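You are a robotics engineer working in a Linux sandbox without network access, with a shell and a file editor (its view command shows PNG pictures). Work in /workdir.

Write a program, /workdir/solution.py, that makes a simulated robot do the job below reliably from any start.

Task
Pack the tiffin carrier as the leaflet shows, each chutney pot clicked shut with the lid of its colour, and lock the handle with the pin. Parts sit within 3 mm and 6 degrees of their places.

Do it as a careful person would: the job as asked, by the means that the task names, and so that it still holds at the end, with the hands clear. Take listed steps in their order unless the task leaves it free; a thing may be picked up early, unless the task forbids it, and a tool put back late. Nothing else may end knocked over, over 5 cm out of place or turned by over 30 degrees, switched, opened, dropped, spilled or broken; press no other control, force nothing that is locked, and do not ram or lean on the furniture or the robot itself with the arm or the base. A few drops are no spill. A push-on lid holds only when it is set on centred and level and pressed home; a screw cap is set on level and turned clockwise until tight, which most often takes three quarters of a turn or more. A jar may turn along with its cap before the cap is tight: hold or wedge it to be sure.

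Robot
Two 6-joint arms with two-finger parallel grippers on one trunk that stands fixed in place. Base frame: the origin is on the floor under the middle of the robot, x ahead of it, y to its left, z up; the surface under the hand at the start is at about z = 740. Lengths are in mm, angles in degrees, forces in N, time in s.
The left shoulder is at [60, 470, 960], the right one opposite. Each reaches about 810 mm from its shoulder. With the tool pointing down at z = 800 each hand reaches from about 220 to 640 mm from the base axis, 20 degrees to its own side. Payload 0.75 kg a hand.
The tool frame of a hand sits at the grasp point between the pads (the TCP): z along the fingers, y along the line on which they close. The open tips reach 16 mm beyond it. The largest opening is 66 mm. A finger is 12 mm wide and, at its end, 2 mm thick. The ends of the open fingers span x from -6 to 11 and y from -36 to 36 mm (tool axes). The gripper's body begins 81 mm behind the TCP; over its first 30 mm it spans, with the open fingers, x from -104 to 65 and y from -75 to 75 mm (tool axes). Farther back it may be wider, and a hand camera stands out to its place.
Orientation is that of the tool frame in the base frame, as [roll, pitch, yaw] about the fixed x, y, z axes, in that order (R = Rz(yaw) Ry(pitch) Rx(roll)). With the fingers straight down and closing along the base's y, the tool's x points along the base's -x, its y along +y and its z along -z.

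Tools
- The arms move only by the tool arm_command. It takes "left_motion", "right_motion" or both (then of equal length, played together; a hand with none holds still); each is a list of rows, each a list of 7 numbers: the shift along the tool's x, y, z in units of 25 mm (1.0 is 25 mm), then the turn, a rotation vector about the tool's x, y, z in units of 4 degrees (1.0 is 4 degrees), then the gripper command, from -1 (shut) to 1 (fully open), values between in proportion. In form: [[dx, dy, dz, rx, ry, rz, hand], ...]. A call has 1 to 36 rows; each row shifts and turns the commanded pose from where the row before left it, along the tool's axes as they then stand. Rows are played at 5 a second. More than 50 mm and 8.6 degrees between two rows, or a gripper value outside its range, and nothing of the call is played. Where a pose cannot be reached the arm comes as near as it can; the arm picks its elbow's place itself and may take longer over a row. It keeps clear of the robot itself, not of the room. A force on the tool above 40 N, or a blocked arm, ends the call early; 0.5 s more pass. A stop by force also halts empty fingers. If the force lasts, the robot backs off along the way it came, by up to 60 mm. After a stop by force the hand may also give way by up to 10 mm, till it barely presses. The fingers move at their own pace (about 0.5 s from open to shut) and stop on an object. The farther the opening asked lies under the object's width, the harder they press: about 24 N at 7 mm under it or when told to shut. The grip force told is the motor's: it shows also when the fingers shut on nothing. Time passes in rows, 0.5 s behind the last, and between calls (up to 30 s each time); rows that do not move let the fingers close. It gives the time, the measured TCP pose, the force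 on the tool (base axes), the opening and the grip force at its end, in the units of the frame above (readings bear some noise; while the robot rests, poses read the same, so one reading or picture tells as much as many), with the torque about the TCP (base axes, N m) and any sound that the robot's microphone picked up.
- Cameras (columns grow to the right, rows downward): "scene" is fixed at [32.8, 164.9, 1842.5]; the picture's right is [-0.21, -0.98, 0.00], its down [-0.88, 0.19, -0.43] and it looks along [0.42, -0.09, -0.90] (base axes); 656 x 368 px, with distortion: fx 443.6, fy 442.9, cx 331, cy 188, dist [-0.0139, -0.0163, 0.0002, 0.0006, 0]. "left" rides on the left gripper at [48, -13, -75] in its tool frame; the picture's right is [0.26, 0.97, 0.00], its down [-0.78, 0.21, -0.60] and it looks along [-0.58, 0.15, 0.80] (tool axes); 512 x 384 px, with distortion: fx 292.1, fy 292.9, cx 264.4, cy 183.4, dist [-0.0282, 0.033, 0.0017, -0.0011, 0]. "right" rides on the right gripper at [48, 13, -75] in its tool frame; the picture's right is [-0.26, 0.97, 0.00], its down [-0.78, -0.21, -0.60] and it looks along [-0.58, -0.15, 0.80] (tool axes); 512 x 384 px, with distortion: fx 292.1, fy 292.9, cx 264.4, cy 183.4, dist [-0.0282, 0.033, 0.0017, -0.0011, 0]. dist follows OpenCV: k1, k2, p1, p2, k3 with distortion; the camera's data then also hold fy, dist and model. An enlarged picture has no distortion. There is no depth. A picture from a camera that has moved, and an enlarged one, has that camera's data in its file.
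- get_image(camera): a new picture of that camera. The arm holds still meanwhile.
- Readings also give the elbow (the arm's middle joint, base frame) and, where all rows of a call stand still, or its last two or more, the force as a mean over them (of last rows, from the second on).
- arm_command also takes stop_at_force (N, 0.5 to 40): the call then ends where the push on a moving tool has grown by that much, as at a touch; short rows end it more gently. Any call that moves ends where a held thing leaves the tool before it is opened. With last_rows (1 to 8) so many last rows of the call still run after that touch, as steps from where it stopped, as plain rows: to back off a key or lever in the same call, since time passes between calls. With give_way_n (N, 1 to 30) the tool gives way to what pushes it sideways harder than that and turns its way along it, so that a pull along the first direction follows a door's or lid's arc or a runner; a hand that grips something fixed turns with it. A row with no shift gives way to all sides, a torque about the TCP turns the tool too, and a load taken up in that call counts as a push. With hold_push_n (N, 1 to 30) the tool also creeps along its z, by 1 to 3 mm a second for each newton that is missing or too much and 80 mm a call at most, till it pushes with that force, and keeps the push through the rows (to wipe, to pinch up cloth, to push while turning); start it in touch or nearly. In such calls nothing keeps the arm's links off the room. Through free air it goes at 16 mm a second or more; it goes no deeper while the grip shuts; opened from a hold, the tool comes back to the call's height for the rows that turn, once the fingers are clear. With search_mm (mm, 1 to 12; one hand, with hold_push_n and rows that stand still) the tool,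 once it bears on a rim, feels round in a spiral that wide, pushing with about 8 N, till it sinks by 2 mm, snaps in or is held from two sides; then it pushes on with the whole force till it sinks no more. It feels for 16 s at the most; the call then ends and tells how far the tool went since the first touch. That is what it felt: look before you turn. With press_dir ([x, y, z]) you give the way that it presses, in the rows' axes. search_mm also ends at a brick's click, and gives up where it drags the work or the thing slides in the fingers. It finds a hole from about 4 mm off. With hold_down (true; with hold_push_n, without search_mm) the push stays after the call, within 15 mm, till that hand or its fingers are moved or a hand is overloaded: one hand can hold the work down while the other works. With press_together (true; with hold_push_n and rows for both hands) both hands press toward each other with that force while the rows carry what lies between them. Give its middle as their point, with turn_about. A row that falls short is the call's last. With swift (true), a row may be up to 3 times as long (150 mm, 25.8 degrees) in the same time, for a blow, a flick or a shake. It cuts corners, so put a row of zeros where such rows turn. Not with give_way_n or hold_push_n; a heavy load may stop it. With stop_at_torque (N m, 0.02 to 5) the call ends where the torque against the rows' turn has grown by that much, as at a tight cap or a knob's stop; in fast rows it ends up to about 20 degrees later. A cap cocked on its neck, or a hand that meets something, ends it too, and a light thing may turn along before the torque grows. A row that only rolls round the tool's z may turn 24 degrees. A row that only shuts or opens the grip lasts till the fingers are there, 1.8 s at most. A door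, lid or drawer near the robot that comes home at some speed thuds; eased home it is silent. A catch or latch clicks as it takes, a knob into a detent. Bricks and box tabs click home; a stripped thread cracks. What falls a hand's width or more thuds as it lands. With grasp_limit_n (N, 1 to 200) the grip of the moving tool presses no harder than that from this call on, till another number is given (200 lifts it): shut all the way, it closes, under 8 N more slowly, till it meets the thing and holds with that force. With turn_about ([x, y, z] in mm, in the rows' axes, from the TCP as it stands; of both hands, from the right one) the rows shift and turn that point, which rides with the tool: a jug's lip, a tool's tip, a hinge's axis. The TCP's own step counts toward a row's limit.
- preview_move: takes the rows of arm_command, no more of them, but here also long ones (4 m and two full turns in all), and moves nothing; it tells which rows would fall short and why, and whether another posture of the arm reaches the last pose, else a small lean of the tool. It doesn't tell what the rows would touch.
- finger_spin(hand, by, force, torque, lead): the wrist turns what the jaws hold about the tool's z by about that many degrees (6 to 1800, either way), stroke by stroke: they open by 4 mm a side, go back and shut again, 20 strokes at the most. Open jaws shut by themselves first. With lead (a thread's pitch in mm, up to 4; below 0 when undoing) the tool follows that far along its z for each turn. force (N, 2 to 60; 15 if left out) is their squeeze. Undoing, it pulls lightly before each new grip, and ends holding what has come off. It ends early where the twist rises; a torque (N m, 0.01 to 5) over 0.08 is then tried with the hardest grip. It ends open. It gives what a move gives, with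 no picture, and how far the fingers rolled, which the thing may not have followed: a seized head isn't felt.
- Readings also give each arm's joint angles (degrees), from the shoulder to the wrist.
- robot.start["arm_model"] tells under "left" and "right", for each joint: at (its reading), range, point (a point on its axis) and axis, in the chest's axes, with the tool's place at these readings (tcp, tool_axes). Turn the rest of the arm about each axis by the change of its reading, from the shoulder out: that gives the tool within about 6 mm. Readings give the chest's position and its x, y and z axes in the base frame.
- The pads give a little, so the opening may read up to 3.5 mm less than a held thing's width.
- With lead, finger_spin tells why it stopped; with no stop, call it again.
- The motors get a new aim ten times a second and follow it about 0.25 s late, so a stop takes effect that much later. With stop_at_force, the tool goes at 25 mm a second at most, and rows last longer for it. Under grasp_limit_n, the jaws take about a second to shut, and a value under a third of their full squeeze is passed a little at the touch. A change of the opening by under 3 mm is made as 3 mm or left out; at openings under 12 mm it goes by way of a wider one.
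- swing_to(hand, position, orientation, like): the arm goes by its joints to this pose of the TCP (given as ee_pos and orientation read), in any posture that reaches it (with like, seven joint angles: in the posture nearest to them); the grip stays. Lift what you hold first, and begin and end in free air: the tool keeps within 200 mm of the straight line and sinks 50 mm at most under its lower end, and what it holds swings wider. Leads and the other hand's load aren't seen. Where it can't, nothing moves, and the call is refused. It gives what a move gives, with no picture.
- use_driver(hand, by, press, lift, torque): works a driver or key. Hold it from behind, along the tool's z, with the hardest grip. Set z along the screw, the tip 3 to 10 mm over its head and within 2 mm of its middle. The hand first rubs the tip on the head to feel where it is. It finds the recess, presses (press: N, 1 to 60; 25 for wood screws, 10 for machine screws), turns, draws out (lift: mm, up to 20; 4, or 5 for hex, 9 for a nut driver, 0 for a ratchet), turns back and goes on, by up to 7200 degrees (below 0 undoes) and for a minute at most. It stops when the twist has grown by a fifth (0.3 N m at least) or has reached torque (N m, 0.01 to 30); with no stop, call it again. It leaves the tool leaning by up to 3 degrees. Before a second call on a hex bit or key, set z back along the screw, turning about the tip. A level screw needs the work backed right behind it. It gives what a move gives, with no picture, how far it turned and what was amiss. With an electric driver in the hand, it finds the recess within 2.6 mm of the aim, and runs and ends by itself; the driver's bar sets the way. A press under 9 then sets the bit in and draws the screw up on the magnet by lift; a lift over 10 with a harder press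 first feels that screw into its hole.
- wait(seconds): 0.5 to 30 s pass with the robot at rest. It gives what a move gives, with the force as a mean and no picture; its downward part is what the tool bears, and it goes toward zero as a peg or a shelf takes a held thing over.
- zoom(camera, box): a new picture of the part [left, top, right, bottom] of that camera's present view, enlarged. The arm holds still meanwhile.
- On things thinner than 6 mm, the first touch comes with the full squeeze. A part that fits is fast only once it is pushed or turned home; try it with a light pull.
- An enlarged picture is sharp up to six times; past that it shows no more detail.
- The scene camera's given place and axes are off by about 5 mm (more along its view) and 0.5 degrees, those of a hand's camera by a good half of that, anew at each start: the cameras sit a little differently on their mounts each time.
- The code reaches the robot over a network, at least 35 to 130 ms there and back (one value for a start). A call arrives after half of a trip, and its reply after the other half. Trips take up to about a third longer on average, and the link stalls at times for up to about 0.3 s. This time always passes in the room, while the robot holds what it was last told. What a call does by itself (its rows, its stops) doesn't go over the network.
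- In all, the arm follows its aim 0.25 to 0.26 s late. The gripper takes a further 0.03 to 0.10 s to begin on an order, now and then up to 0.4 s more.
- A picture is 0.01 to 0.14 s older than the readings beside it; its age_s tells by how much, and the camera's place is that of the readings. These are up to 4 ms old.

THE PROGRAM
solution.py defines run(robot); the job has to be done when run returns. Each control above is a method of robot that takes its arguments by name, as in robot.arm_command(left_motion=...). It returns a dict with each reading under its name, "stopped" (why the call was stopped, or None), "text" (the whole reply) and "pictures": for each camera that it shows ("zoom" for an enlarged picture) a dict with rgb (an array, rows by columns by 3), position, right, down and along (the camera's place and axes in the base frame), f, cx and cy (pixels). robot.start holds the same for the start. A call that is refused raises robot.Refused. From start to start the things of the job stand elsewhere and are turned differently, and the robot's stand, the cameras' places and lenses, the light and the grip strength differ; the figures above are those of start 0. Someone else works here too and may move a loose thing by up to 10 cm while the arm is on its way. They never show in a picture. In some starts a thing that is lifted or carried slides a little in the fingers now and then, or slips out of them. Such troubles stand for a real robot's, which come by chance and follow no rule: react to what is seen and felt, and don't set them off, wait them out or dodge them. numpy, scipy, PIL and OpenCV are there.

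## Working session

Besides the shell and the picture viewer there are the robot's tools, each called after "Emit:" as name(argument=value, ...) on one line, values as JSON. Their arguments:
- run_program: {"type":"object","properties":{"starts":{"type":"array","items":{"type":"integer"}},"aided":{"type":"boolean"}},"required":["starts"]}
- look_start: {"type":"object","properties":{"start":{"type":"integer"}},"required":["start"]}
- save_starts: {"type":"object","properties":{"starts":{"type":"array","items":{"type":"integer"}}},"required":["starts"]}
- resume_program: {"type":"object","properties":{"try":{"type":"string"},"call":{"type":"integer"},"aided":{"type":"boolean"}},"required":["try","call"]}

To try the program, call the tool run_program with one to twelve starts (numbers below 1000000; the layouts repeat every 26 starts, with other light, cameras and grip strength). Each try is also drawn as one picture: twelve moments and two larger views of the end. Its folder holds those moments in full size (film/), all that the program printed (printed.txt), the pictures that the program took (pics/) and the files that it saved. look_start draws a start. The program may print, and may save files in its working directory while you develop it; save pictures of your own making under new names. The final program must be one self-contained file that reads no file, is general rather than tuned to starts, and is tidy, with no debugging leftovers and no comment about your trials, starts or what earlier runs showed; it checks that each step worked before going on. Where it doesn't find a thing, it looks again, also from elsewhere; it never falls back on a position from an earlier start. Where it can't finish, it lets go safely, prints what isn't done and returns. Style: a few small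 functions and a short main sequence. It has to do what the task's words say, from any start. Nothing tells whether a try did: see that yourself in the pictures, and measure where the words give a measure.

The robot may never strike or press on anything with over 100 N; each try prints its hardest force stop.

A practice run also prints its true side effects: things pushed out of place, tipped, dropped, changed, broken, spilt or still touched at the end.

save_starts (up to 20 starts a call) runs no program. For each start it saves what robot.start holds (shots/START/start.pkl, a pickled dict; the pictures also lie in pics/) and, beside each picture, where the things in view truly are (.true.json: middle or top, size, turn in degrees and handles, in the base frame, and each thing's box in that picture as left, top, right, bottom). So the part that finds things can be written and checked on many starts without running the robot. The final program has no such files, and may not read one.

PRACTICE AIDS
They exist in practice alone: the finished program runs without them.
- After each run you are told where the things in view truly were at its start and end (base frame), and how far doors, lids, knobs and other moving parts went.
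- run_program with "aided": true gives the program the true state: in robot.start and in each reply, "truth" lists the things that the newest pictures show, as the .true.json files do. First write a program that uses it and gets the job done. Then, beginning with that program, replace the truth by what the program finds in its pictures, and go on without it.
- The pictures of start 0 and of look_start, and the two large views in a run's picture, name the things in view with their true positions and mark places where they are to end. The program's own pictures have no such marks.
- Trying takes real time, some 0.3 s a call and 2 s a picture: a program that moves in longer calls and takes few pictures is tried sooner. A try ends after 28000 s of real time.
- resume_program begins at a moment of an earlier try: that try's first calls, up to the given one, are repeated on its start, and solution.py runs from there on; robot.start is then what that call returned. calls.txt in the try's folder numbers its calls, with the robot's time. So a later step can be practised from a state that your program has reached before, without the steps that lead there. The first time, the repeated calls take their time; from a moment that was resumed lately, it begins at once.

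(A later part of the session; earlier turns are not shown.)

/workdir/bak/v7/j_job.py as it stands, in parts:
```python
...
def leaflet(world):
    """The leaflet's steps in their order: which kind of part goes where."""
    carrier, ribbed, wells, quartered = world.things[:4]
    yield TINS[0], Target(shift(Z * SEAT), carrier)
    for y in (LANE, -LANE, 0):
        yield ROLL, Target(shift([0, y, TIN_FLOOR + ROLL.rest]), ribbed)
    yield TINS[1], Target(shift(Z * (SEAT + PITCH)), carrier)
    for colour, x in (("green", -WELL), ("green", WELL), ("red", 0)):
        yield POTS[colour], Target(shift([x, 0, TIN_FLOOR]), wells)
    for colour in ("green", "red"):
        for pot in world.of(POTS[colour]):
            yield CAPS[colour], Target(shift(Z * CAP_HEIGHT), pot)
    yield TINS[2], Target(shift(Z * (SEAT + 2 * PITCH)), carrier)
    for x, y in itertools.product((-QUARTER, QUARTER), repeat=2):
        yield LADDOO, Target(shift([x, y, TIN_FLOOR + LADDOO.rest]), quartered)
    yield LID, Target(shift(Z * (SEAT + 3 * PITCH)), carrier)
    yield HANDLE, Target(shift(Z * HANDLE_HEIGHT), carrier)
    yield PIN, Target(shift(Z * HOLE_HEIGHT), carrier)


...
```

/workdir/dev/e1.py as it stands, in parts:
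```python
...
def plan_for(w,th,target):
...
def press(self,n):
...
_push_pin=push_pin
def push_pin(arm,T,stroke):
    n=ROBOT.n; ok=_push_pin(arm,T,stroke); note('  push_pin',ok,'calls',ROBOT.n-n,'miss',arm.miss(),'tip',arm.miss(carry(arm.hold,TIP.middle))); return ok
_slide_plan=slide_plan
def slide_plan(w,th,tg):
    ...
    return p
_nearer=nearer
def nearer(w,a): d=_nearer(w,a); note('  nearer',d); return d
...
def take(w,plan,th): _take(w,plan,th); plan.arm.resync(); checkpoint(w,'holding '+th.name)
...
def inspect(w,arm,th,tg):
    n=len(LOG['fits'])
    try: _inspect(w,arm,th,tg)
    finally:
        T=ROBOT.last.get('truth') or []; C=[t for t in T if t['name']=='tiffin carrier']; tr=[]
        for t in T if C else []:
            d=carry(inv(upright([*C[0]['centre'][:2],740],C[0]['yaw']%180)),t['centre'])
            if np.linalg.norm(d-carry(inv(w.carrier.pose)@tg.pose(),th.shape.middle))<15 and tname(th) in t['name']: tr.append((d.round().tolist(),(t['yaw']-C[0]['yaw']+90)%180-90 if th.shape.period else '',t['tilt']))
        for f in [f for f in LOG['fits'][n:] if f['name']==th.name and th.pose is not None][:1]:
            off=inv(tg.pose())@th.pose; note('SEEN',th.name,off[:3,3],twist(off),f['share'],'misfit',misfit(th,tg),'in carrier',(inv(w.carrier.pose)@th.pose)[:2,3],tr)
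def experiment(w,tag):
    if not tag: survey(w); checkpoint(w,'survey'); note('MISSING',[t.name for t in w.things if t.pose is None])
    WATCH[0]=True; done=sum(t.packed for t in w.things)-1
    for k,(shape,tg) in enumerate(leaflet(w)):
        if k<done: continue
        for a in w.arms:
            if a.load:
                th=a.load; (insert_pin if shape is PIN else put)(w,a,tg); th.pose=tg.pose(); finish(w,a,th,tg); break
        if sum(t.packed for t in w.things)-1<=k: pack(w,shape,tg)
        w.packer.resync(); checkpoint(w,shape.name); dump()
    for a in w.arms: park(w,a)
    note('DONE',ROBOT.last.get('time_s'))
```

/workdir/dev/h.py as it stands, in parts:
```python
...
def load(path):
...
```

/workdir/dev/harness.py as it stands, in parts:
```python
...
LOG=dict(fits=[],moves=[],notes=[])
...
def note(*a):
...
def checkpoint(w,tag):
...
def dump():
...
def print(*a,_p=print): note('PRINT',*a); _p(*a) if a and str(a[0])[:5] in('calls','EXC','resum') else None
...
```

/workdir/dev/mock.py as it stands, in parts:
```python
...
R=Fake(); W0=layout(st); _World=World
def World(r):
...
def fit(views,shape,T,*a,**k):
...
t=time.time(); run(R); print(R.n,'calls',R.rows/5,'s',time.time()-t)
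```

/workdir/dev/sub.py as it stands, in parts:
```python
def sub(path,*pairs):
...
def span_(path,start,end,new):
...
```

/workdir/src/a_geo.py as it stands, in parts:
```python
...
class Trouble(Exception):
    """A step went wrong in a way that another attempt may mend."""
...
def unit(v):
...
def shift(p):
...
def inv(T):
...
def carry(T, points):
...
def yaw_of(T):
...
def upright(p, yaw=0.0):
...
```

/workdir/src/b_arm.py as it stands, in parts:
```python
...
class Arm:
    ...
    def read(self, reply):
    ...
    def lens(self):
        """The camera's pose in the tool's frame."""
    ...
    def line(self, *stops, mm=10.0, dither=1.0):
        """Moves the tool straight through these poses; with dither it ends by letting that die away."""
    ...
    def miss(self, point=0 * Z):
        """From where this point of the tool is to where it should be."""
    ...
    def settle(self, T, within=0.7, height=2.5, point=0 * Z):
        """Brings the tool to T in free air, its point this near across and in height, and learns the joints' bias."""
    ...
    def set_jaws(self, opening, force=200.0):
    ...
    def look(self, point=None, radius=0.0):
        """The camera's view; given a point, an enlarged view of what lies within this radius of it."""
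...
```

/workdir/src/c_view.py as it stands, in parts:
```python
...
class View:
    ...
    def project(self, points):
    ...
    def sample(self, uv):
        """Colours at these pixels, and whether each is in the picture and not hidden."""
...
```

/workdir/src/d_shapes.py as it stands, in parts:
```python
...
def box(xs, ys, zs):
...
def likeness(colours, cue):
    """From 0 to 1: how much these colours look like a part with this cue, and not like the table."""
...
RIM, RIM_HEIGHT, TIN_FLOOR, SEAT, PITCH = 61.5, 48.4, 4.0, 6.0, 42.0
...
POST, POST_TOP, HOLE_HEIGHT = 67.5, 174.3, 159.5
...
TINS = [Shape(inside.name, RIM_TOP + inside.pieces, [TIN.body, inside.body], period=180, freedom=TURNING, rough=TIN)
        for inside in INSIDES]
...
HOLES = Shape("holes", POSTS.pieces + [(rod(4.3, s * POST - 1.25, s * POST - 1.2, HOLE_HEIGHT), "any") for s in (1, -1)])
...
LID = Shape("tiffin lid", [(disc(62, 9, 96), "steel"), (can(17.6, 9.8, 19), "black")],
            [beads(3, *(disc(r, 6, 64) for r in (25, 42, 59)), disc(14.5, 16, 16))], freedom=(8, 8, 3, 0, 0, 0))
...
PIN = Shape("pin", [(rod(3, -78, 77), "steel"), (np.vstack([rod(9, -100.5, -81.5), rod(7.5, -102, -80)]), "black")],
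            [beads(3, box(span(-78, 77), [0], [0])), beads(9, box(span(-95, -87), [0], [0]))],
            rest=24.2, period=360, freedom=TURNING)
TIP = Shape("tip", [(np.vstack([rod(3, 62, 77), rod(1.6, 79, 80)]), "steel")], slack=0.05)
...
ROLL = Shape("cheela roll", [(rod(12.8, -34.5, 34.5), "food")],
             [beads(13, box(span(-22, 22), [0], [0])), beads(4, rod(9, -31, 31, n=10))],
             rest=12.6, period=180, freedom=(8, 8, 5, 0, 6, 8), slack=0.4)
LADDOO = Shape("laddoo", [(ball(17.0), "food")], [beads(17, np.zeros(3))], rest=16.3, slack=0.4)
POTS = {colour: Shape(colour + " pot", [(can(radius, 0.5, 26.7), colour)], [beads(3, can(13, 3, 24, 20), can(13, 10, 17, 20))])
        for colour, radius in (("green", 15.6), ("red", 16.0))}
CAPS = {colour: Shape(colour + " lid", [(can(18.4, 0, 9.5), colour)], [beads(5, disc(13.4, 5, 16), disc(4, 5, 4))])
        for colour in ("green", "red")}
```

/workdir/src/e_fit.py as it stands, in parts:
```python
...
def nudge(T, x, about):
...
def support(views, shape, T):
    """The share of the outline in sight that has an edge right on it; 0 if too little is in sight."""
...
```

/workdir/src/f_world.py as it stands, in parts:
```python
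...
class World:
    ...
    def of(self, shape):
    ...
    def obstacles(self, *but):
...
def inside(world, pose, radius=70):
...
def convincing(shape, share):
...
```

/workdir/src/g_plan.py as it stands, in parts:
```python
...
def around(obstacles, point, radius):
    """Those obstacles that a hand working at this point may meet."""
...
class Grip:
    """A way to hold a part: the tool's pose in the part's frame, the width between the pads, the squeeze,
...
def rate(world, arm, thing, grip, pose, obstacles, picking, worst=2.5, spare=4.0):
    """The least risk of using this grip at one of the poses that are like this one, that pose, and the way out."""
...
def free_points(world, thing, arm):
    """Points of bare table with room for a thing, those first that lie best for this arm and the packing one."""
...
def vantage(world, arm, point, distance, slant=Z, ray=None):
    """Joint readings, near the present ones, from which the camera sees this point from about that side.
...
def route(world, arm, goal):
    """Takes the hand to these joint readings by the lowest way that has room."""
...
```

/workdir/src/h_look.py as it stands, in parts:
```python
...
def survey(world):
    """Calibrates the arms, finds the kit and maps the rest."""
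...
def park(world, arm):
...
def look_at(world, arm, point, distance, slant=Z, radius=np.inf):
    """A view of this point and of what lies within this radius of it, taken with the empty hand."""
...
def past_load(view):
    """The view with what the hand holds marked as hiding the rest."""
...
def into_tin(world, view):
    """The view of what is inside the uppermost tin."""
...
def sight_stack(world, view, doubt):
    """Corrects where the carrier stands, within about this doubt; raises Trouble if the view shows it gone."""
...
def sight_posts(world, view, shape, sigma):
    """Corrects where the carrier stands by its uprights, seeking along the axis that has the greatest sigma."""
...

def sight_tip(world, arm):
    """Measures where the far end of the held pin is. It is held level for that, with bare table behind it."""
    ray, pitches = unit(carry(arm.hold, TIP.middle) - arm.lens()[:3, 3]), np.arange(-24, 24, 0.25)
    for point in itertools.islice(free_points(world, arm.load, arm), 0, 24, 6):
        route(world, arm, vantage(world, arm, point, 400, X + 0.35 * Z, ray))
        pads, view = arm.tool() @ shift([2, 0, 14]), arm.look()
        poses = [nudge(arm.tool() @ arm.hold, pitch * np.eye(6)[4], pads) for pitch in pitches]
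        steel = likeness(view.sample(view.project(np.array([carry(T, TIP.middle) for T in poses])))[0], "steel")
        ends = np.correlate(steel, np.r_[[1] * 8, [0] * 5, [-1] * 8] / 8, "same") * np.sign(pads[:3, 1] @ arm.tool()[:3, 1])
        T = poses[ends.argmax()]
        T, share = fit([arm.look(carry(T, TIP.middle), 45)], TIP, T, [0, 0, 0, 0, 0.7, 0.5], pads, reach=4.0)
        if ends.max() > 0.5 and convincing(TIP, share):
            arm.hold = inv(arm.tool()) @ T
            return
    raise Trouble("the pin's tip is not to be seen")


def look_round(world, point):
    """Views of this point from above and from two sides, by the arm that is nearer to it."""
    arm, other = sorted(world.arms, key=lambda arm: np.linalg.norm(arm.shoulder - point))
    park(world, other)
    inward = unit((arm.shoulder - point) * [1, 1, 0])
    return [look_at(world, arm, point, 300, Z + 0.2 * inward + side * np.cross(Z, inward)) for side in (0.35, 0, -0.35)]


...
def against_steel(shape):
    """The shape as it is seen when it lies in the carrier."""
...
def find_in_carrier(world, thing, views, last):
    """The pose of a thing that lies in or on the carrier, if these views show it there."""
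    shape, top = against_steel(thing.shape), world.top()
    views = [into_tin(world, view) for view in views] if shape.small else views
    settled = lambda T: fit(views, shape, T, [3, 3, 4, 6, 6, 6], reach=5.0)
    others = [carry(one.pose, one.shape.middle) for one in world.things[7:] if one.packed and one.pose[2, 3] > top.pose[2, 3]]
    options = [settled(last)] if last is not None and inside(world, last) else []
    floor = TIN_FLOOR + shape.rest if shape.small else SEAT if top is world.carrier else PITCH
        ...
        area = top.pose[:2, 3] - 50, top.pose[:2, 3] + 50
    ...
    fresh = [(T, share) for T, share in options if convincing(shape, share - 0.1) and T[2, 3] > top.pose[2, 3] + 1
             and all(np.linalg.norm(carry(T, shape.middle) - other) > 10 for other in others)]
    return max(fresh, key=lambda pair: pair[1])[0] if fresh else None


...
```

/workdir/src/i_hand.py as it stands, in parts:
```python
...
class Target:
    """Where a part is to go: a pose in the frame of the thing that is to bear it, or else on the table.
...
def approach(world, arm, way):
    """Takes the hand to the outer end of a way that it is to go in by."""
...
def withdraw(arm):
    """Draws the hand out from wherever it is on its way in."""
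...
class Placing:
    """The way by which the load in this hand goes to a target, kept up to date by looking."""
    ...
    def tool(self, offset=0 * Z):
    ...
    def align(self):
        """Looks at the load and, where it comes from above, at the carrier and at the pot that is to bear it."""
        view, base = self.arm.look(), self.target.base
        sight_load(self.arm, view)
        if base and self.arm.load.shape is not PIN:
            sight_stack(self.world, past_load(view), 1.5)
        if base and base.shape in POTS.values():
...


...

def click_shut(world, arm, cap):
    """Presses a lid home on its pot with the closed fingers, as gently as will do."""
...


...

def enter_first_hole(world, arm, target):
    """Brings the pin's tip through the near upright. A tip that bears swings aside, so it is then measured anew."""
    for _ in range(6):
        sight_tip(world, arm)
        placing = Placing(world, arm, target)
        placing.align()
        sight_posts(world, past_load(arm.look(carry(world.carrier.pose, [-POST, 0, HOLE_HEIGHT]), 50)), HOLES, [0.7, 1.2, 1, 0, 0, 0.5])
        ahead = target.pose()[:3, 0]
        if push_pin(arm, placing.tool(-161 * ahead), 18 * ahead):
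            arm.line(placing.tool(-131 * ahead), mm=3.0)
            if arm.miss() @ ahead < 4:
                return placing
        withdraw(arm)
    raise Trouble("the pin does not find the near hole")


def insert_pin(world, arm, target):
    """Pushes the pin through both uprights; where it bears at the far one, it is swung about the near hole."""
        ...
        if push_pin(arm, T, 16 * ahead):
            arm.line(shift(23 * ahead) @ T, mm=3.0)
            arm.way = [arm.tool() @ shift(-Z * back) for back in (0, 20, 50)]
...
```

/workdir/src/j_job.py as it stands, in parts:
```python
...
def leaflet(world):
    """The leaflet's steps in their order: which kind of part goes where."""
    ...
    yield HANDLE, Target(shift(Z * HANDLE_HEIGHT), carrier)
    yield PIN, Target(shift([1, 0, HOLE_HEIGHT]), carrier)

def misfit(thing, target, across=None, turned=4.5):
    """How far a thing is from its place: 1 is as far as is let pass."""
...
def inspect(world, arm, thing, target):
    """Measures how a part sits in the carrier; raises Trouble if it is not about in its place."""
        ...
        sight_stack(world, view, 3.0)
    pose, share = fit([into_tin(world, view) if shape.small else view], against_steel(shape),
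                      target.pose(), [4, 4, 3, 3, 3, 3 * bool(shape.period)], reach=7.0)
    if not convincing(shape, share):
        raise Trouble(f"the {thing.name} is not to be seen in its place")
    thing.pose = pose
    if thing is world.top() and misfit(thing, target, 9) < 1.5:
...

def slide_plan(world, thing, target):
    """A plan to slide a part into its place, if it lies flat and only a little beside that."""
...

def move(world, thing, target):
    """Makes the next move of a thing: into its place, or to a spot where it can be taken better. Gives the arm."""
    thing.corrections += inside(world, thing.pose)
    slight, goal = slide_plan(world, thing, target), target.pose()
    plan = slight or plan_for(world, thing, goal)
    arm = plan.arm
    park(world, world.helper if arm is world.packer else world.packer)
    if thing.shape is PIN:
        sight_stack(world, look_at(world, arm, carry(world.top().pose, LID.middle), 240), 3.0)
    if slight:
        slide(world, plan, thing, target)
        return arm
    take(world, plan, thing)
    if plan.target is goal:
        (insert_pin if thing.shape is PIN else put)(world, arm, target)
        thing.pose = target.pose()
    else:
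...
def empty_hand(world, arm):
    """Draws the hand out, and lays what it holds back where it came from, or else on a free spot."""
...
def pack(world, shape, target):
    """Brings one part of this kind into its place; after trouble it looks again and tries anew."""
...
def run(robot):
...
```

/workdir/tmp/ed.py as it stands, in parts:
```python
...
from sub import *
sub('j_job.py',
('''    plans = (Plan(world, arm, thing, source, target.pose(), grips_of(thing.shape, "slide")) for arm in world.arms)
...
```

```bash
cd /workdir && python3 - <<'E'
import sys; sys.path.insert(0,'dev')
from sub import *
span_('h_look.py','def sight_tip','def look_round','''def sight_tip(world, arm):
    """Measures where the far end of the held pin is. It is held level for that, with bare table behind it."""
    ray = unit(carry(arm.hold, TIP.middle) - arm.lens()[:3, 3])
    for point in itertools.islice(free_points(world, arm.load, arm), 0, 24, 6):
        route(world, arm, vantage(world, arm, point, 400, X + 0.35 * Z, ray))
        pads, view = arm.tool() @ shift([2, 0, 14]), arm.look()
        swung = [nudge(arm.tool() @ arm.hold, pitch * np.eye(6)[4], pads) for pitch in np.arange(-26, 26, 0.5)]
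        steel = likeness(view.sample(view.project(np.array([carry(T, TIP.middle) for T in swung])))[0], "steel")
        ends = np.correlate(steel, np.repeat([-1, 1], 6) / 6)
        end, T = max(zip(ends, swung[7:]), key=lambda pair: pair[0] + support([view], PIN, pair[1]))
        T = fit([view], PIN, T, [2, 1, 2, 1, 1, 1], pads, reach=4.0)[0]
        T, share = fit([arm.look(carry(T, TIP.middle), 45)], TIP, T, [0, 0, 0, 0, 0.5, 0.5], pads, reach=2.5)
        if end > 0.5 and convincing(TIP, share):
            arm.hold = inv(arm.tool()) @ T
            return
    raise Trouble("the pin's tip is not to be seen")


''')
sub('h_look.py',
("""             and all(np.linalg.norm(carry(T, shape.middle) - other) > 10 for other in others)]
""","""             and all(np.linalg.norm(carry(T, shape.middle) - other) > 10 for other in others)
             and not (shape.small and np.linalg.norm(carry(inv(top.pose) @ T, shape.corners)[:, :2], axis=1).max() > RIM + 2)]
"""))
sub('i_hand.py',
('''"""Looks at the load and, where it comes from above, at the carrier and at the pot that is to bear it."""''','''"""Looks at the load, and at the carrier and the pot where they are to bear it."""'''),
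("        if base and self.arm.load.shape is not PIN:\n","        if base:\n"))
span_('i_hand.py','def click_shut','def push_pin','''def fingertips_over(world, arm, thing, height):
    """Brings the closed fingers in over a part of this height; gives the tool pose at which their tips touch it."""
    top, best = shift(Z * height) @ upright(thing.pose[:3, 3], yaw_of(thing.pose)), (2.5, None, None)
    near = around(world.obstacles(thing), top[:3, 3], 250)
    for lean, tilt in itertools.product(range(-30, 46, 10), range(-30, 31, 10)):
        grip = Grip(np.eye(4), 16, lean, 0, 0, tilt)
        tips = carry(grip.pose, box([-4, 8], [0], [16]))
        grip.pose = shift(-tips[tips[:, 2] < tips[:, 2].min() + 0.1].mean(0)) @ grip.pose
        risk, pose, offsets = rate(world, arm, thing, grip, top, near, False, best[0] - 3 * grip.cost)
        best = best if pose is None else (risk + 3 * grip.cost, pose @ grip.pose, offsets)
    _, T, offsets = best
    if T is None:
        raise Trouble(f"the fingers do not reach the {thing.name}")
    arm.set_jaws(0, 10)
    approach(world, arm, [shift(offset) @ T for offset in offsets])
    arm.line(*arm.way[-2:0:-1])
    return T


def click_shut(world, arm, cap):
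    """Presses a lid home on its pot with the closed fingers, as gently as will do."""
    T = fingertips_over(world, arm, cap, 9.5)
    for newtons in (14, 22, 29, 35):
        arm.settle(shift(Z * 12) @ T)
        arm.line(T, mm=4.0)
        arm.press(newtons)
        if arm.snapped:
            return withdraw(arm)
    raise Trouble(f"the {cap.name} does not click shut")


def coax(world, arm, thing, target):
    """Draws a roll or a laddoo that lies a little beside its place over to it, with the fingertips laid lightly on it."""
    pull = (target.pose() - thing.pose)[:3, 3] * [1, 1, 0] * (2 if thing.shape is LADDOO else 1)
    T = shift(-pull / 2 * (thing.shape is LADDOO)) @ fingertips_over(world, arm, thing, thing.shape.rest)
    arm.settle(shift(Z * 7) @ T, 1.0, 1.0)
    arm.line(shift(-Z * 2.5) @ T, mm=2.0)
    arm.line(shift(pull - Z * 2.5) @ T, mm=0.7)
    arm.line(shift(pull + Z * 8) @ T, mm=2.0)
    withdraw(arm)


''')
span_('i_hand.py','def enter_first_hole','def insert_pin','''def enter_first_hole(world, arm, target):
    """Brings the pin's tip through the near upright. A tip that bears swings aside, so it is then measured anew."""
    for aside in (0 * Y, 0 * Y, 2 * Y, -2 * Y, 2 * Z, -2 * Z):
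        sight_tip(world, arm)
        placing = Placing(world, arm, Target(shift(aside) @ target.place, target.base))
        sight_posts(world, past_load(arm.look(carry(world.carrier.pose, [-POST, 0, HOLE_HEIGHT]), 50)), HOLES, [0.7, 1.2, 1, 0, 0, 0.5])
        ahead, arm.way = target.pose()[:3, 0], [placing.tool(offset) for offset in placing.offsets]
        if push_pin(arm, placing.tool(-161 * ahead), 18 * ahead):
            arm.line(placing.tool(-131 * ahead), mm=3.0)
            if arm.miss() @ ahead < 4:
                return placing
        withdraw(arm)
    raise Trouble("the pin does not find the near hole")


''')
sub('i_hand.py',("arm.line(shift(23 * ahead) @ T, mm=3.0)","arm.line(shift(22.5 * ahead) @ T, mm=3.0)"),
("placing.tool(-161 * ahead)","placing.tool(-160 * ahead)"))
sub('j_job.py',
("shift([1, 0, HOLE_HEIGHT])","shift(Z * HOLE_HEIGHT)"),
("""    pose, share = fit([into_tin(world, view) if shape.small else view], against_steel(shape),
                      target.pose(), [4, 4, 3, 3, 3, 3 * bool(shape.period)], reach=7.0)
    if not convincing(shape, share):
        raise Trouble(f"the {thing.name} is not to be seen in its place")
""","""    views, look, yaw = [into_tin(world, view) if shape.small else view], against_steel(shape), 3 * bool(shape.period)
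    pose, share = fit(views, look, target.pose(), [4, 4, 3, 3, 3, yaw], reach=7.0)
    if not convincing(shape, share):
        raise Trouble(f"the {thing.name} is not to be seen in its place")
    if pose[2, 2] > np.cos(np.radians(4)):
        pose = fit(views, look, upright(pose[:3, 3], yaw_of(pose)), [3, 3, 2, 0, 0, yaw], reach=4.0)[0]
"""))
span_('j_job.py','def slide_plan','    take(world, plan, thing)','''def move(world, thing, target):
    """Makes the next move of a thing: into its place, or to a spot where it can be taken better. Gives the arm."""
    thing.corrections += inside(world, thing.pose)
    goal, slight = target.pose(), misfit(thing, target, 9, 10) < 1 and thing.shape not in (*POTS.values(), *CAPS.values())
    if slight and thing.shape in (ROLL, LADDOO):
        coax(world, world.packer, thing, target)
        return world.packer
    plan = plan_for(world, thing, goal, shift((thing.pose - goal)[:3, 3] * [1, 1, 0]) @ goal if slight else thing.pose)
    arm = plan.arm
    park(world, world.helper if arm is world.packer else world.packer)
    if thing.shape is PIN:
        sight_stack(world, look_at(world, arm, carry(world.top().pose, LID.middle), 240), 3.0)
    if slight:
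        slide(world, plan, thing, target)
        return arm
''')
sub('j_job.py',("""    plan = plan_for(world, thing, goal, shift((thing.pose - goal)[:3, 3] * [1, 1, 0]) @ goal if slight else thing.pose)
""","""    if slight:
        thing.pose = shift((thing.pose - goal)[:3, 3] * [1, 1, 0]) @ goal
    plan = plan_for(world, thing, goal)
"""))
s=open('dev/e1.py').read()
a=s.index('_slide_plan='); b=s.index('_nearer=')
s=s[:a]+'''_coax=coax
def coax(w,a,th,tg): note('COAX',th.name,(inv(tg.pose())@th.pose)[:3,3]); _coax(w,a,th,tg)
_slide=slide
def slide(w,p,th,tg): note('SLIDE',th.name,(inv(tg.pose())@th.pose)[:3,3]); _slide(w,p,th,tg)
'''+s[b:]
s=s.replace("[f for f in LOG['fits'][n:] if f['name']==th.name and th.pose is not None][:1]","[f for f in LOG['fits'][n:] if f['name']==th.name and th.pose is not None][:1]")
open('dev/e1.py','w').write(s)
e2=s[:s.index('def experiment')]+'''def experiment(w,tag):
    survey(w); checkpoint(w,'survey'); WATCH[0]=True; steps=list(leaflet(w)); a=w.packer; C,rib,_,qu=w.things[:4]
    def trials(shape,tg,offs):
        pack(w,shape,tg); th=[t for t in w.of(shape) if t.packed][-1]
        for o in offs:
            t2=Target(shift([*o,0])@tg.place,tg.base,tg.carrier)
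            try: coax(w,a,th,t2); inspect(w,a,th,t2)
            except Trouble as e: print(e); empty_hand(w,a)
            dump()
    pack(w,*steps[0]); trials(*steps[2],[(3,0),(0,0),(0,-2),(0,0),(-3,1.5),(0,0)])
    pack(w,TINS[2],Target(shift(Z*PITCH),rib,C)); trials(*steps[12],[(-2.5,-2.5),(0,0),(3,0),(0,0),(2,3),(0,0)])
    th=w.of(PIN)[0]; tg=steps[-1][1]; p=plan_for(w,th,tg.pose()); park(w,w.helper if p.arm is a else a); take(w,p,th); insert_pin(w,p.arm,tg); th.pose=tg.pose()
    park(w,w.helper if p.arm is a else a); inspect(w,p.arm,th,tg)
    for a in w.arms: park(w,a)
    note('DONE',ROBOT.last.get('time_s'))
'''
open('dev/e2.py','w').write(e2)
E
cat dev/mock.py; cat dev/mk.sh
```

```text
# smoke test: ideal arms, blind fits; argv: layout, chance of trouble
exec(open('/workdir/dev/h.py').read())
st,chance=int(sys.argv[1]),float(sys.argv[2]); rng=np.random.default_rng(int(sys.argv[3]) if len(sys.argv)>3 else 0)
class Fake:
    class Refused(Exception): pass
    def __init__(s):
        s.start=pickle.load(open('/workdir/shots/0/start.pkl','rb')); s.r={k:v for k,v in s.start.items() if k!='pictures'}; s.T={}; s.n=0; s.rows=0
    def put(s,h,T):
        a=W.arms[h=='right']; s.T[h]=T; q=inverse(T)
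        assert np.isfinite(q).all()
        M=forward(q+sag(q)); s.r[h+'_ee_pos']=M[:3,3]+a.shoulder; s.r[h+'_orientation']=Rotation.from_matrix(M[:3,:3]).as_euler('xyz',degrees=True); s.r['stopped']=None; s.n+=1
        s.r['text']='heard: snap' if sys._getframe(3).f_code.co_name=='press' else ''
        return dict(s.r)
    def swing_to(s,hand,position,like,orientation):
        T=shift(position-W.arms[hand=='right'].shoulder); T[:3,:3]=Rotation.from_euler('xyz',orientation,degrees=True).as_matrix(); return s.put(hand,T)
    def arm_command(s,left_motion=None,right_motion=None,**o):
        h='left' if left_motion else 'right'; T=s.T[h]; rows=left_motion or right_motion; assert len(rows)<=36; s.rows+=len(rows)+2.5
        for r in np.array(rows):
            if np.linalg.norm(r[:3])*25>50 or np.linalg.norm(r[3:6])*4>8.6: print('REFUSED',r); raise s.Refused('row')
            T=T@shift(r[:3]*25)@turn(r[3:6]*4)
        s.r[h+'_opening']=max((r[6]+1)*33,30); out=s.put(h,T)
        if W.arms[h=='right'].load and rng.random()<chance/3: out['stopped']='slip'
        return out
    def zoom(s,camera,box): s.n+=1; return dict(pictures=dict(zoom=dict(rgb=np.zeros((384,512,3),np.uint8),f=292.,cx=256,cy=192)))
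R=Fake(); W0=layout(st); _World=World
def World(r):
    global W; W=_World(r); return W
def survey(w):
    restore(w,state(W0))
    for a in w.arms: a.resync(); a.travel(a.mirrored(PARK))
_fit=fit
def fit(views,shape,T,*a,**k):
    _fit(views[:1],shape,T,*a,**k) if rng.random()<0.1 else 0
    return T,(0.0 if rng.random()<chance else 1.0)
LAST={}; _fa=find_again
def find_again(w,th): LAST[th]=th.pose if th.pose is not None else LAST[th]; _fa(w,th)
def identify(w,views):
    for t,p in LAST.items():
        if t.pose is None: t.pose=upright([*p[:2,3],TABLE+t.shape.rest],yaw_of(p)) if not inside(w,p) else t.home
t=time.time(); run(R); print(R.n,'calls',R.rows/5,'s',time.time()-t)
#!/bin/bash
cd /workdir; cat src/[a-y]_*.py dev/harness.py "$@" > solution.py; python3 -m py_compile solution.py
```

```bash
cd /workdir && cat > /tmp/mock2.py <<'E'
import sys; sys.argv=['x','5','0']
s=open('/workdir/dev/mock.py').read().replace("t=time.time(); run(R)","""likeness=lambda c,cue,_l=likeness: _l(c,cue) if c.ndim>2 or len(c)!=104 else (np.arange(104)>50)*1.0
def note(*a): print(*a)
def checkpoint(*a): pass
def dump(): pass
WATCH=[0]; ROBOT=R; R.last={}
e=open('/workdir/dev/e2.py').read(); exec(e[e.index('def experiment'):]); t=time.time(); experiment(World(R),None)""")
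exec(s)
E
python3 /tmp/mock2.py && dev/mk.sh dev/e2.py; sed -i 's/^t=time.time(); run(R)/likeness=lambda c,cue,_l=likeness: _l(c,cue) if c.ndim>2 or len(c)!=104 else (np.arange(104)>50)*1.0\nt=time.time(); run(R)/' dev/mock.py
```

```text
DONE None
380 calls 1168.3 s 35.03681468963623
```

Emit:
run_program(starts=[5,11], aided=true)

```text
start 5: the program ran to its end; ended at 2166 s after 592 calls; force stops 0; side effects: none; picture: runs/026_start5/film.png
truly, at the start (base frame, mm): tiffin carrier middle [507.0, 126.0, 827.0], turned -95.0 degrees; ribbed tin middle [362.0, 327.0, 764.0], turned 0.0 degrees; three well tin middle [361.0, 506.0, 764.0], turned 115.0 degrees; quartered tin middle [617.0, 501.0, 764.0], turned -151.0 degrees; cheela roll middle [508.0, -5.0, 753.0], turned 136.0 degrees; cheela roll middle [394.0, -155.0, 761.0], turned -145.0 degrees; cheela roll middle [492.0, -100.0, 757.0], turned 139.0 degrees; laddoo middle [688.0, -167.0, 756.0], turned -34.0 degrees; laddoo middle [556.0, -345.0, 756.0], turned 48.0 degrees; laddoo middle [577.0, -258.0, 756.0], turned 180.0 degrees; laddoo middle [512.0, -176.0, 764.0], turned -90.0 degrees; green chutney pot middle [411.0, -23.0, 753.0], turned 80.0 degrees; red chutney pot middle [597.0, -170.0, 753.0], turned 149.0 degrees; green chutney pot middle [340.0, -83.0, 753.0], turned -98.0 degrees; tiffin lid middle [518.0, 302.0, 749.0], turned -90.0 degrees; carrying handle middle [361.0, 105.0, 786.0], turned -104.0 degrees
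truly, at the end (base frame, mm): tiffin carrier middle [509.0, 124.0, 827.0], turned -93.0 degrees; ribbed tin middle [510.0, 124.0, 770.0], turned -93.0 degrees; three well tin middle [361.0, 506.0, 764.0], turned 115.0 degrees; quartered tin middle [509.0, 125.0, 812.0], turned -94.0 degrees; cheela roll middle [541.0, 125.0, 763.0], turned 87.0 degrees; cheela roll middle [394.0, -155.0, 761.0], turned -145.0 degrees; cheela roll middle [492.0, -100.0, 757.0], turned 139.0 degrees; laddoo middle [688.0, -167.0, 756.0], turned -34.0 degrees; laddoo middle [530.0, 103.0, 808.0], turned -39.0 degrees; green chutney pot middle [411.0, -23.0, 753.0], turned 80.0 degrees; green chutney pot middle [340.0, -83.0, 753.0], turned -98.0 degrees; tiffin lid middle [518.0, 302.0, 749.0], turned -90.0 degrees; carrying handle middle [361.0, 105.0, 786.0], turned -104.0 degrees; tiffin pin middle [508.0, 84.0, 887.0], turned 144.0 degrees; green pot lid middle [539.0, -76.0, 745.0], turned -83.0 degrees; red pot lid middle [337.0, -24.0, 745.0], turned -87.0 degrees
calls 592 real 1717 cpu 70

start 11: the program ran to its end; ended at 774 s after 290 calls; force stops 0; side effects: tf roll1 is still touched; picture: runs/026_start11/film.png
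truly, at the start (base frame, mm): tiffin carrier middle [545.0, 145.0, 827.0], turned -92.0 degrees; ribbed tin middle [409.0, 320.0, 764.0], turned -99.0 degrees; three well tin middle [417.0, 525.0, 764.0], turned -179.0 degrees; quartered tin middle [730.0, 477.0, 764.0], turned 13.0 degrees; cheela roll middle [344.0, -159.0, 761.0], turned -112.0 degrees; cheela roll middle [456.0, -236.0, 761.0], turned 14.0 degrees; cheela roll middle [481.0, -302.0, 761.0], turned 64.0 degrees; laddoo middle [711.0, -268.0, 756.0], turned 3.0 degrees; laddoo middle [425.0, -14.0, 756.0], turned -169.0 degrees; laddoo middle [533.0, -288.0, 764.0], turned -98.0 degrees; laddoo middle [588.0, -68.0, 756.0], turned 110.0 degrees; green chutney pot middle [503.0, 23.0, 753.0], turned -176.0 degrees; red chutney pot middle [465.0, -80.0, 753.0], turned 34.0 degrees; green chutney pot middle [406.0, -83.0, 753.0], turned -68.0 degrees; tiffin lid middle [569.0, 304.0, 749.0], turned -87.0 degrees; carrying handle middle [423.0, 116.0, 786.0], turned -87.0 degrees
truly, at the end (base frame, mm): tiffin carrier middle [545.0, 145.0, 827.0], turned -91.0 degrees; ribbed tin middle [545.0, 146.0, 770.0], turned -90.0 degrees; three well tin middle [417.0, 525.0, 764.0], turned -179.0 degrees; quartered tin middle [730.0, 477.0, 764.0], turned 13.0 degrees; cheela roll middle [328.0, -170.0, 758.0], turned -130.0 degrees; cheela roll middle [358.0, -23.0, 786.0], turned 3.0 degrees; cheela roll middle [342.0, -79.0, 753.0], turned 135.0 degrees; laddoo middle [711.0, -268.0, 756.0], turned 3.0 degrees; laddoo middle [425.0, -14.0, 756.0], turned -169.0 degrees; laddoo middle [533.0, -288.0, 764.0], turned -98.0 degrees; laddoo middle [588.0, -68.0, 756.0], turned 110.0 degrees; green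 chutney pot middle [503.0, 23.0, 753.0], turned -176.0 degrees; red chutney pot middle [465.0, -80.0, 753.0], turned 34.0 degrees; green chutney pot middle [406.0, -83.0, 753.0], turned -68.0 degrees; tiffin lid middle [569.0, 304.0, 749.0], turned -87.0 degrees; carrying handle middle [423.0, 116.0, 786.0], turned -87.0 degrees
EXC the cheela roll could not be packed
calls 290 real 614 cpu 58
```

```bash
cd /workdir && python3 dev/n.py 026_start5 100 600 'PRINT|PLAN|FOUND|SEEN|SLIDE|SOUND|COAX|pin|tip|holes' | sed -E 's/in carrier/ic/' | cut -c1-150; echo; python3 dev/n.py 026_start11 100 600 'PRINT|PLAN|FOUND|SEEN|SLIDE|SOUND|COAX|jaws|hand' | cut -c1-170 | head -70
```

```text
[104] SEEN ribbed tin [0.3 0.2 0.6] [0. 0. 0.1] 0.96 misfit 0.18 ic [0.3 0.2] [([0.0, 0.0, 30.0], 0.0, 0)]
[104] PLAN cheela roll right 0.15 l0 t-24 d1 [504.9 -4.2 754.4] -> [416. 40. 752.6]
[131] PLAN cheela roll left 0.84 l0 t0 d14 [418.2 39.8 753.2] -> [533.1 124.3 762.9]
[164] SEEN cheela roll [ 2. 0.5 -0.8] [0. 0. 0.2] 1.00 misfit 0.92 ic [ 2.1 -30.9] [([2.0, -33.0, 23.0], 1.0, 0)]
[164] COAX cheela roll [-1. 0.5 0. ]
[183] SEEN cheela roll [-1. 0.5 -0.6] [0. 0. 0.1] 1.00 misfit 0.51 ic [ 2.2 -30.9] [([2.0, -33.0, 23.0], 1.0, 0)]
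[183] COAX cheela roll [ 2. 0.5 -0.6]
[205] SEEN cheela roll [ 1.6 0.6 -1.1] [0. 0. 0.4] 1.00 misfit 0.79 ic [ 1.8 -30.8] [([2.0, -33.0, 23.0], 0.0, 0)]
[205] COAX cheela roll [ 1.6 2.6 -1.1]
[224] SEEN cheela roll [ 0.7 3. -0.9] [ 0. 0. -1.7] 1.00 misfit 1.32 ic [ 0.9 -30.4] [([1.0, -32.0, 23.0], 1.0, 0)]
[224] COAX cheela roll [ 0.7 1. -0.9]
[242] SEEN cheela roll [ 0.6 1.4 -1.4] [0. 0. 0.1] 1.00 misfit 0.70 ic [ 0.8 -30. ] [([1.0, -31.0, 23.0], 0.0, 0)]
[242] COAX cheela roll [ 3.6 -0.1 -1.4]
[262] SEEN cheela roll [ 2.3 -0.6 -1.3] [ 0. 0. -0.1] 1.00 misfit 1.06 ic [ -0.5 -30.5] [([-0.0, -31.0, 23.0], 0.0, 0)]
[262] COAX cheela roll [-0.7 0.9 -1.3]
[282] SEEN cheela roll [ 1.1 0.8 -1.8] [ 0. 0. -0.1] 1.00 misfit 0.65 ic [ 1.3 -30.6] [([2.0, -32.0, 23.0], 0.0, 0)]
[282] PLAN quartered tin left 0.07 l0 t0 d0 [611.2 501.6 740. ] -> [503.3 126.8 788.8]
[316] SEEN quartered tin [ 1.5 -0.8 -0.2] [ 0. 0. -0.4] 0.78 misfit 0.92 ic [ 1.6 -0.7] [([1.0, -1.0, 72.0], 0.0, 0)]
[316] PLAN laddoo right 0.10 l-5 t-10 d1 [ 509. -174.7 764.5] -> [398. 28. 756.3]
[341] PLAN laddoo left 0.48 l20 t0 d8 [397.6 27.3 756.4] -> [524.8 101. 809.8]
[378] SEEN laddoo [-0.5 -3. 0. ] [0. 0. 0.] 1.00 misfit 1.35 ic [-24.8 -28.2] [([-25.0, -28.0, 68.0], '', 0)]
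[378] COAX laddoo [-0.5 -3. 0. ]
[393] SEEN laddoo [-0.4 -2.3 0.7] [0. 0. 0.] 1.00 misfit 1.10 ic [-24.7 -27.6] [([-25.0, -28.0, 68.0], '', 0)]
[393] COAX laddoo [2.1 0.2 0. ]
[412] SEEN laddoo [2. 0.1 0.7] [0. 0. 0.] 1.00 misfit 1.12 ic [-24.8 -27.7] [([-26.0, -28.0, 68.0], '', 0)]
[412] COAX laddoo [-0.5 -2.4 0.7]
[433] SEEN laddoo [-0.4 -3. 0.4] [0. 0. 0.] 1.00 misfit 1.36 ic [-24.7 -28.2] [([-26.0, -29.0, 68.0], '', 0)]
[433] COAX laddoo [-3.4 -3. 0.4]
[452] SEEN laddoo [-3.5 -3. 0.3] [0. 0. 0.] 1.00 misfit 2.10 ic [-24.8 -28.2] [([-26.0, -29.0, 68.0], '', 0)]
[452] COAX laddoo [-0.5 -3. 0.3]
[472] SEEN laddoo [-0.5 -3.1 0.2] [0. 0. 0.] 1.00 misfit 1.41 ic [-24.7 -28.4] [([-26.0, -29.0, 68.0], '', 0)]
[472] COAX laddoo [-2.5 -6.1 0.2]
[491] SEEN laddoo [2.3 1.1 0.1] [0. 0. 0.] 1.00 misfit 1.30 ic [-20. -21.1] [([-21.0, -22.0, 68.0], '', 0)]
[491] COAX laddoo [4.3 4.1 0.1]
[512] SEEN laddoo [4. 4. 0.5] [0. 0. 0.] 1.00 misfit 2.51 ic [-20.2 -21.3] [([-21.0, -22.0, 68.0], '', 0)]
[512] PLAN pin right 0.12 l15 t0 d0 [311.4 128. 763.9] -> [502.2 125.9 900.1]
[518] fit#179 pin 0.87 [ 0.4 -1.1 -0.4] [ 0. 0. -0.]
[521] fit#180 pin 0.86 [-0.1 0. 0. ] [-0. -0. -0.1]
[526] fit#181 pin hand 0.86 [ 1. 0.3 -0.7] [-0. -0. -0.]
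[529] fit#182 pin hand 0.83 [-0. 0.1 -0. ] [-0. 0.9 0. ]
[530] fit#183 tip hand 0.84 [ 0. 0. -0.] [ 0. -0. -0.]
[534] fit#184 holes 0.77 [-0.1 -0.1 -0.4] [0. 0. 0.] x5
[540] push_pin False calls 6 miss [-2.9 7.1 3.5] tip [-5.3 7.5 4.7]
[543] fit#189 pin hand 0.50 [-0.4 -0.2 0.5] [-0.1 0.8 -0.3]
[544] fit#190 tip hand 0.74 [0. 0. 0.] [ 0. -0.1 0.1]
[548] fit#191 holes 0.76 [ 0. -0.1 0.2] [0. 0. 0.] x5
[556] push_pin True calls 8 miss [-0.5 -0.3 0.6] tip [-1. -0.3 0.4]
[567] push_pin False calls 8 miss [-4.9 4.5 -2.4] tip [-5.5 4.6 -1.2]
[574] push_pin False calls 7 miss [-1.5 3.7 -3.9] tip [-0.9 3.6 -3. ]
[583] push_pin True calls 9 miss [-3.6 2.3 -5.1] tip [-3. 2.3 -4.4]
[590] fit#197 pin 0.46 [-1.5 -1.9 -0.7] [-0. -0.4 -1.1] x2
[590] SEEN pin [-1.7 1.4 -0.5] [ 0. 0. -1.] 0.46 misfit 0.91 ic [-1.7 1.4] []

[103] SEEN ribbed tin [0.7 0.3 0.6] [0. 0. 0.6] 0.97 misfit 0.40 in carrier [0.7 0.3] [([1.0, 0.0, 30.0], 1.0, 0)]
[103] PLAN cheela roll left 0.88 l7 t30 d12 [ 346.5 -154.2 762.3] -> [575.8 151.4 763. ]
[117] jaws 0.00 -> 25.90 F 2.60 miss [-0.5 -1.9 0.5] [-0.3 -1.6 0. ]
[120] fit#50 cheela roll hand 0.37 [ 0.3 -0.3 0.6] [1.6 9.4 1.8] x122
[120] PRINT the cheela roll sits badly in the hand
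[125] fit#172 cheela roll hand 0.36 [ 0.3 -0.3 0.5] [1.6 9.6 1.8] x122
[125] PRINT the cheela roll sits badly in the hand
[130] jaws 29.00 -> 28.80 F 0.10 miss [ 1.8 0.9 -2.7] [ 2.8 0.4 -2.5]
[142] FOUND cheela roll [ 330.2 -165.5 759.6] [([328.0, -170.0, 758.0], 14), ([456.0, -236.0, 761.0], 0), ([481.0, -302.0, 761.0], 0)]
[152] PLAN cheela roll right 0.08 l-10 t0 d1 [ 458.7 -230.3 762.6] -> [356. -20. 752.6]
[162] jaws 0.00 -> 22.10 F 3.00 miss [ 1.1 0.8 -0.2] [ 0.9 0.7 -0.4]
[165] fit#269 cheela roll hand 0.96 [-0.3 -0.5 0.8] [-0.2 -0.3 0.1] x2
[170] fit#271 cheela roll hand 0.72 [-0.1 -0.2 0.2] [-0. 0.1 -0.1] x2
[172] jaws 29.00 -> 28.50 F 0.00 miss [-1.2 -1.2 -2.6] [-1.2 -0.7 -2.5]
[176] PLAN cheela roll left 0.91 l0 t30 d12 [357. -19.1 754.5] -> [576.2 151.7 762.9]
[187] jaws 0.00 -> 24.60 F 2.40 miss [-0.8 -0.4 -0.6] [-1.3 0.4 -0.8]
[190] fit#348 cheela roll hand 0.82 [-1.3 1. -1.9] [-2.8 7.3 2.7] x122
[191] PRINT the cheela roll cannot be set down as it is held
[195] fit#398 cheela roll hand 0.88 [-0.3 -0.1 -0. ] [-0.1 0.9 0.1] x2
[197] jaws 29.00 -> 28.50 F 0.10 miss [-0.4 -1. -0.5] [-0.4 -1. -0.5]
[209] FOUND cheela roll [358.4 -15.2 754.3] [([328.0, -170.0, 758.0], 14), ([358.0, -20.0, 753.0], 0), ([481.0, -302.0, 761.0], 0)]
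[219] PLAN cheela roll right 0.08 l0 t0 d1 [ 484.3 -295.9 763.2] -> [344. -74. 752.6]
[229] jaws 0.00 -> 21.80 F 10.00 miss [ 0.7 -0.7 -0.1] [ 0.4 -0.2 -0.1]
[232] fit#403 cheela roll hand 1.00 [-0.4 0.3 1.3] [ 0.4 -0.6 -0.1] x2
[237] fit#405 cheela roll hand 0.93 [-0.1 0.1 0.6] [-0. 0.3 -0.1] x2
[239] jaws 29.00 -> 29.40 F 0.00 miss [-0. 0. -0.2] [-0. -0.1 -0.3]
[243] PLAN cheela roll left 1.02 l-16 t0 d14 [343.8 -74.2 753.9] -> [576. 151.5 763.1]
[253] PRINT something is in the way at the cheela roll
[266] FOUND cheela roll [343.6 -74.1 754.3] [([328.0, -170.0, 758.0], 14), ([358.0, -20.0, 753.0], 0), ([342.0, -79.0, 753.0], 0)]
[276] PLAN cheela roll left 0.96 l0 t30 d12 [358.4 -15.2 754.3] -> [576.1 151.6 762.4]
[286] jaws 0.00 -> 24.60 F 1.80 miss [-1.5 -0.6 -0.8] [-1. -0.1 -1.1]
[289] fit#465 cheela roll hand 0.76 [1.7 1.5 2.4] [-0.4 -8. 1.7] x122
[290] PRINT the cheela roll cannot be set down as it is held
[290] PRINT the cheela roll cannot be set down as it is held
[290] PRINT the cheela roll cannot be set down as it is held
[290] PRINT the cheela roll cannot be set down as it is held
[290] PRINT the cheela roll cannot be set down as it is held
[290] PRINT the cheela roll cannot be set down as it is held
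[290] PRINT EXC the cheela roll could not be packed
```

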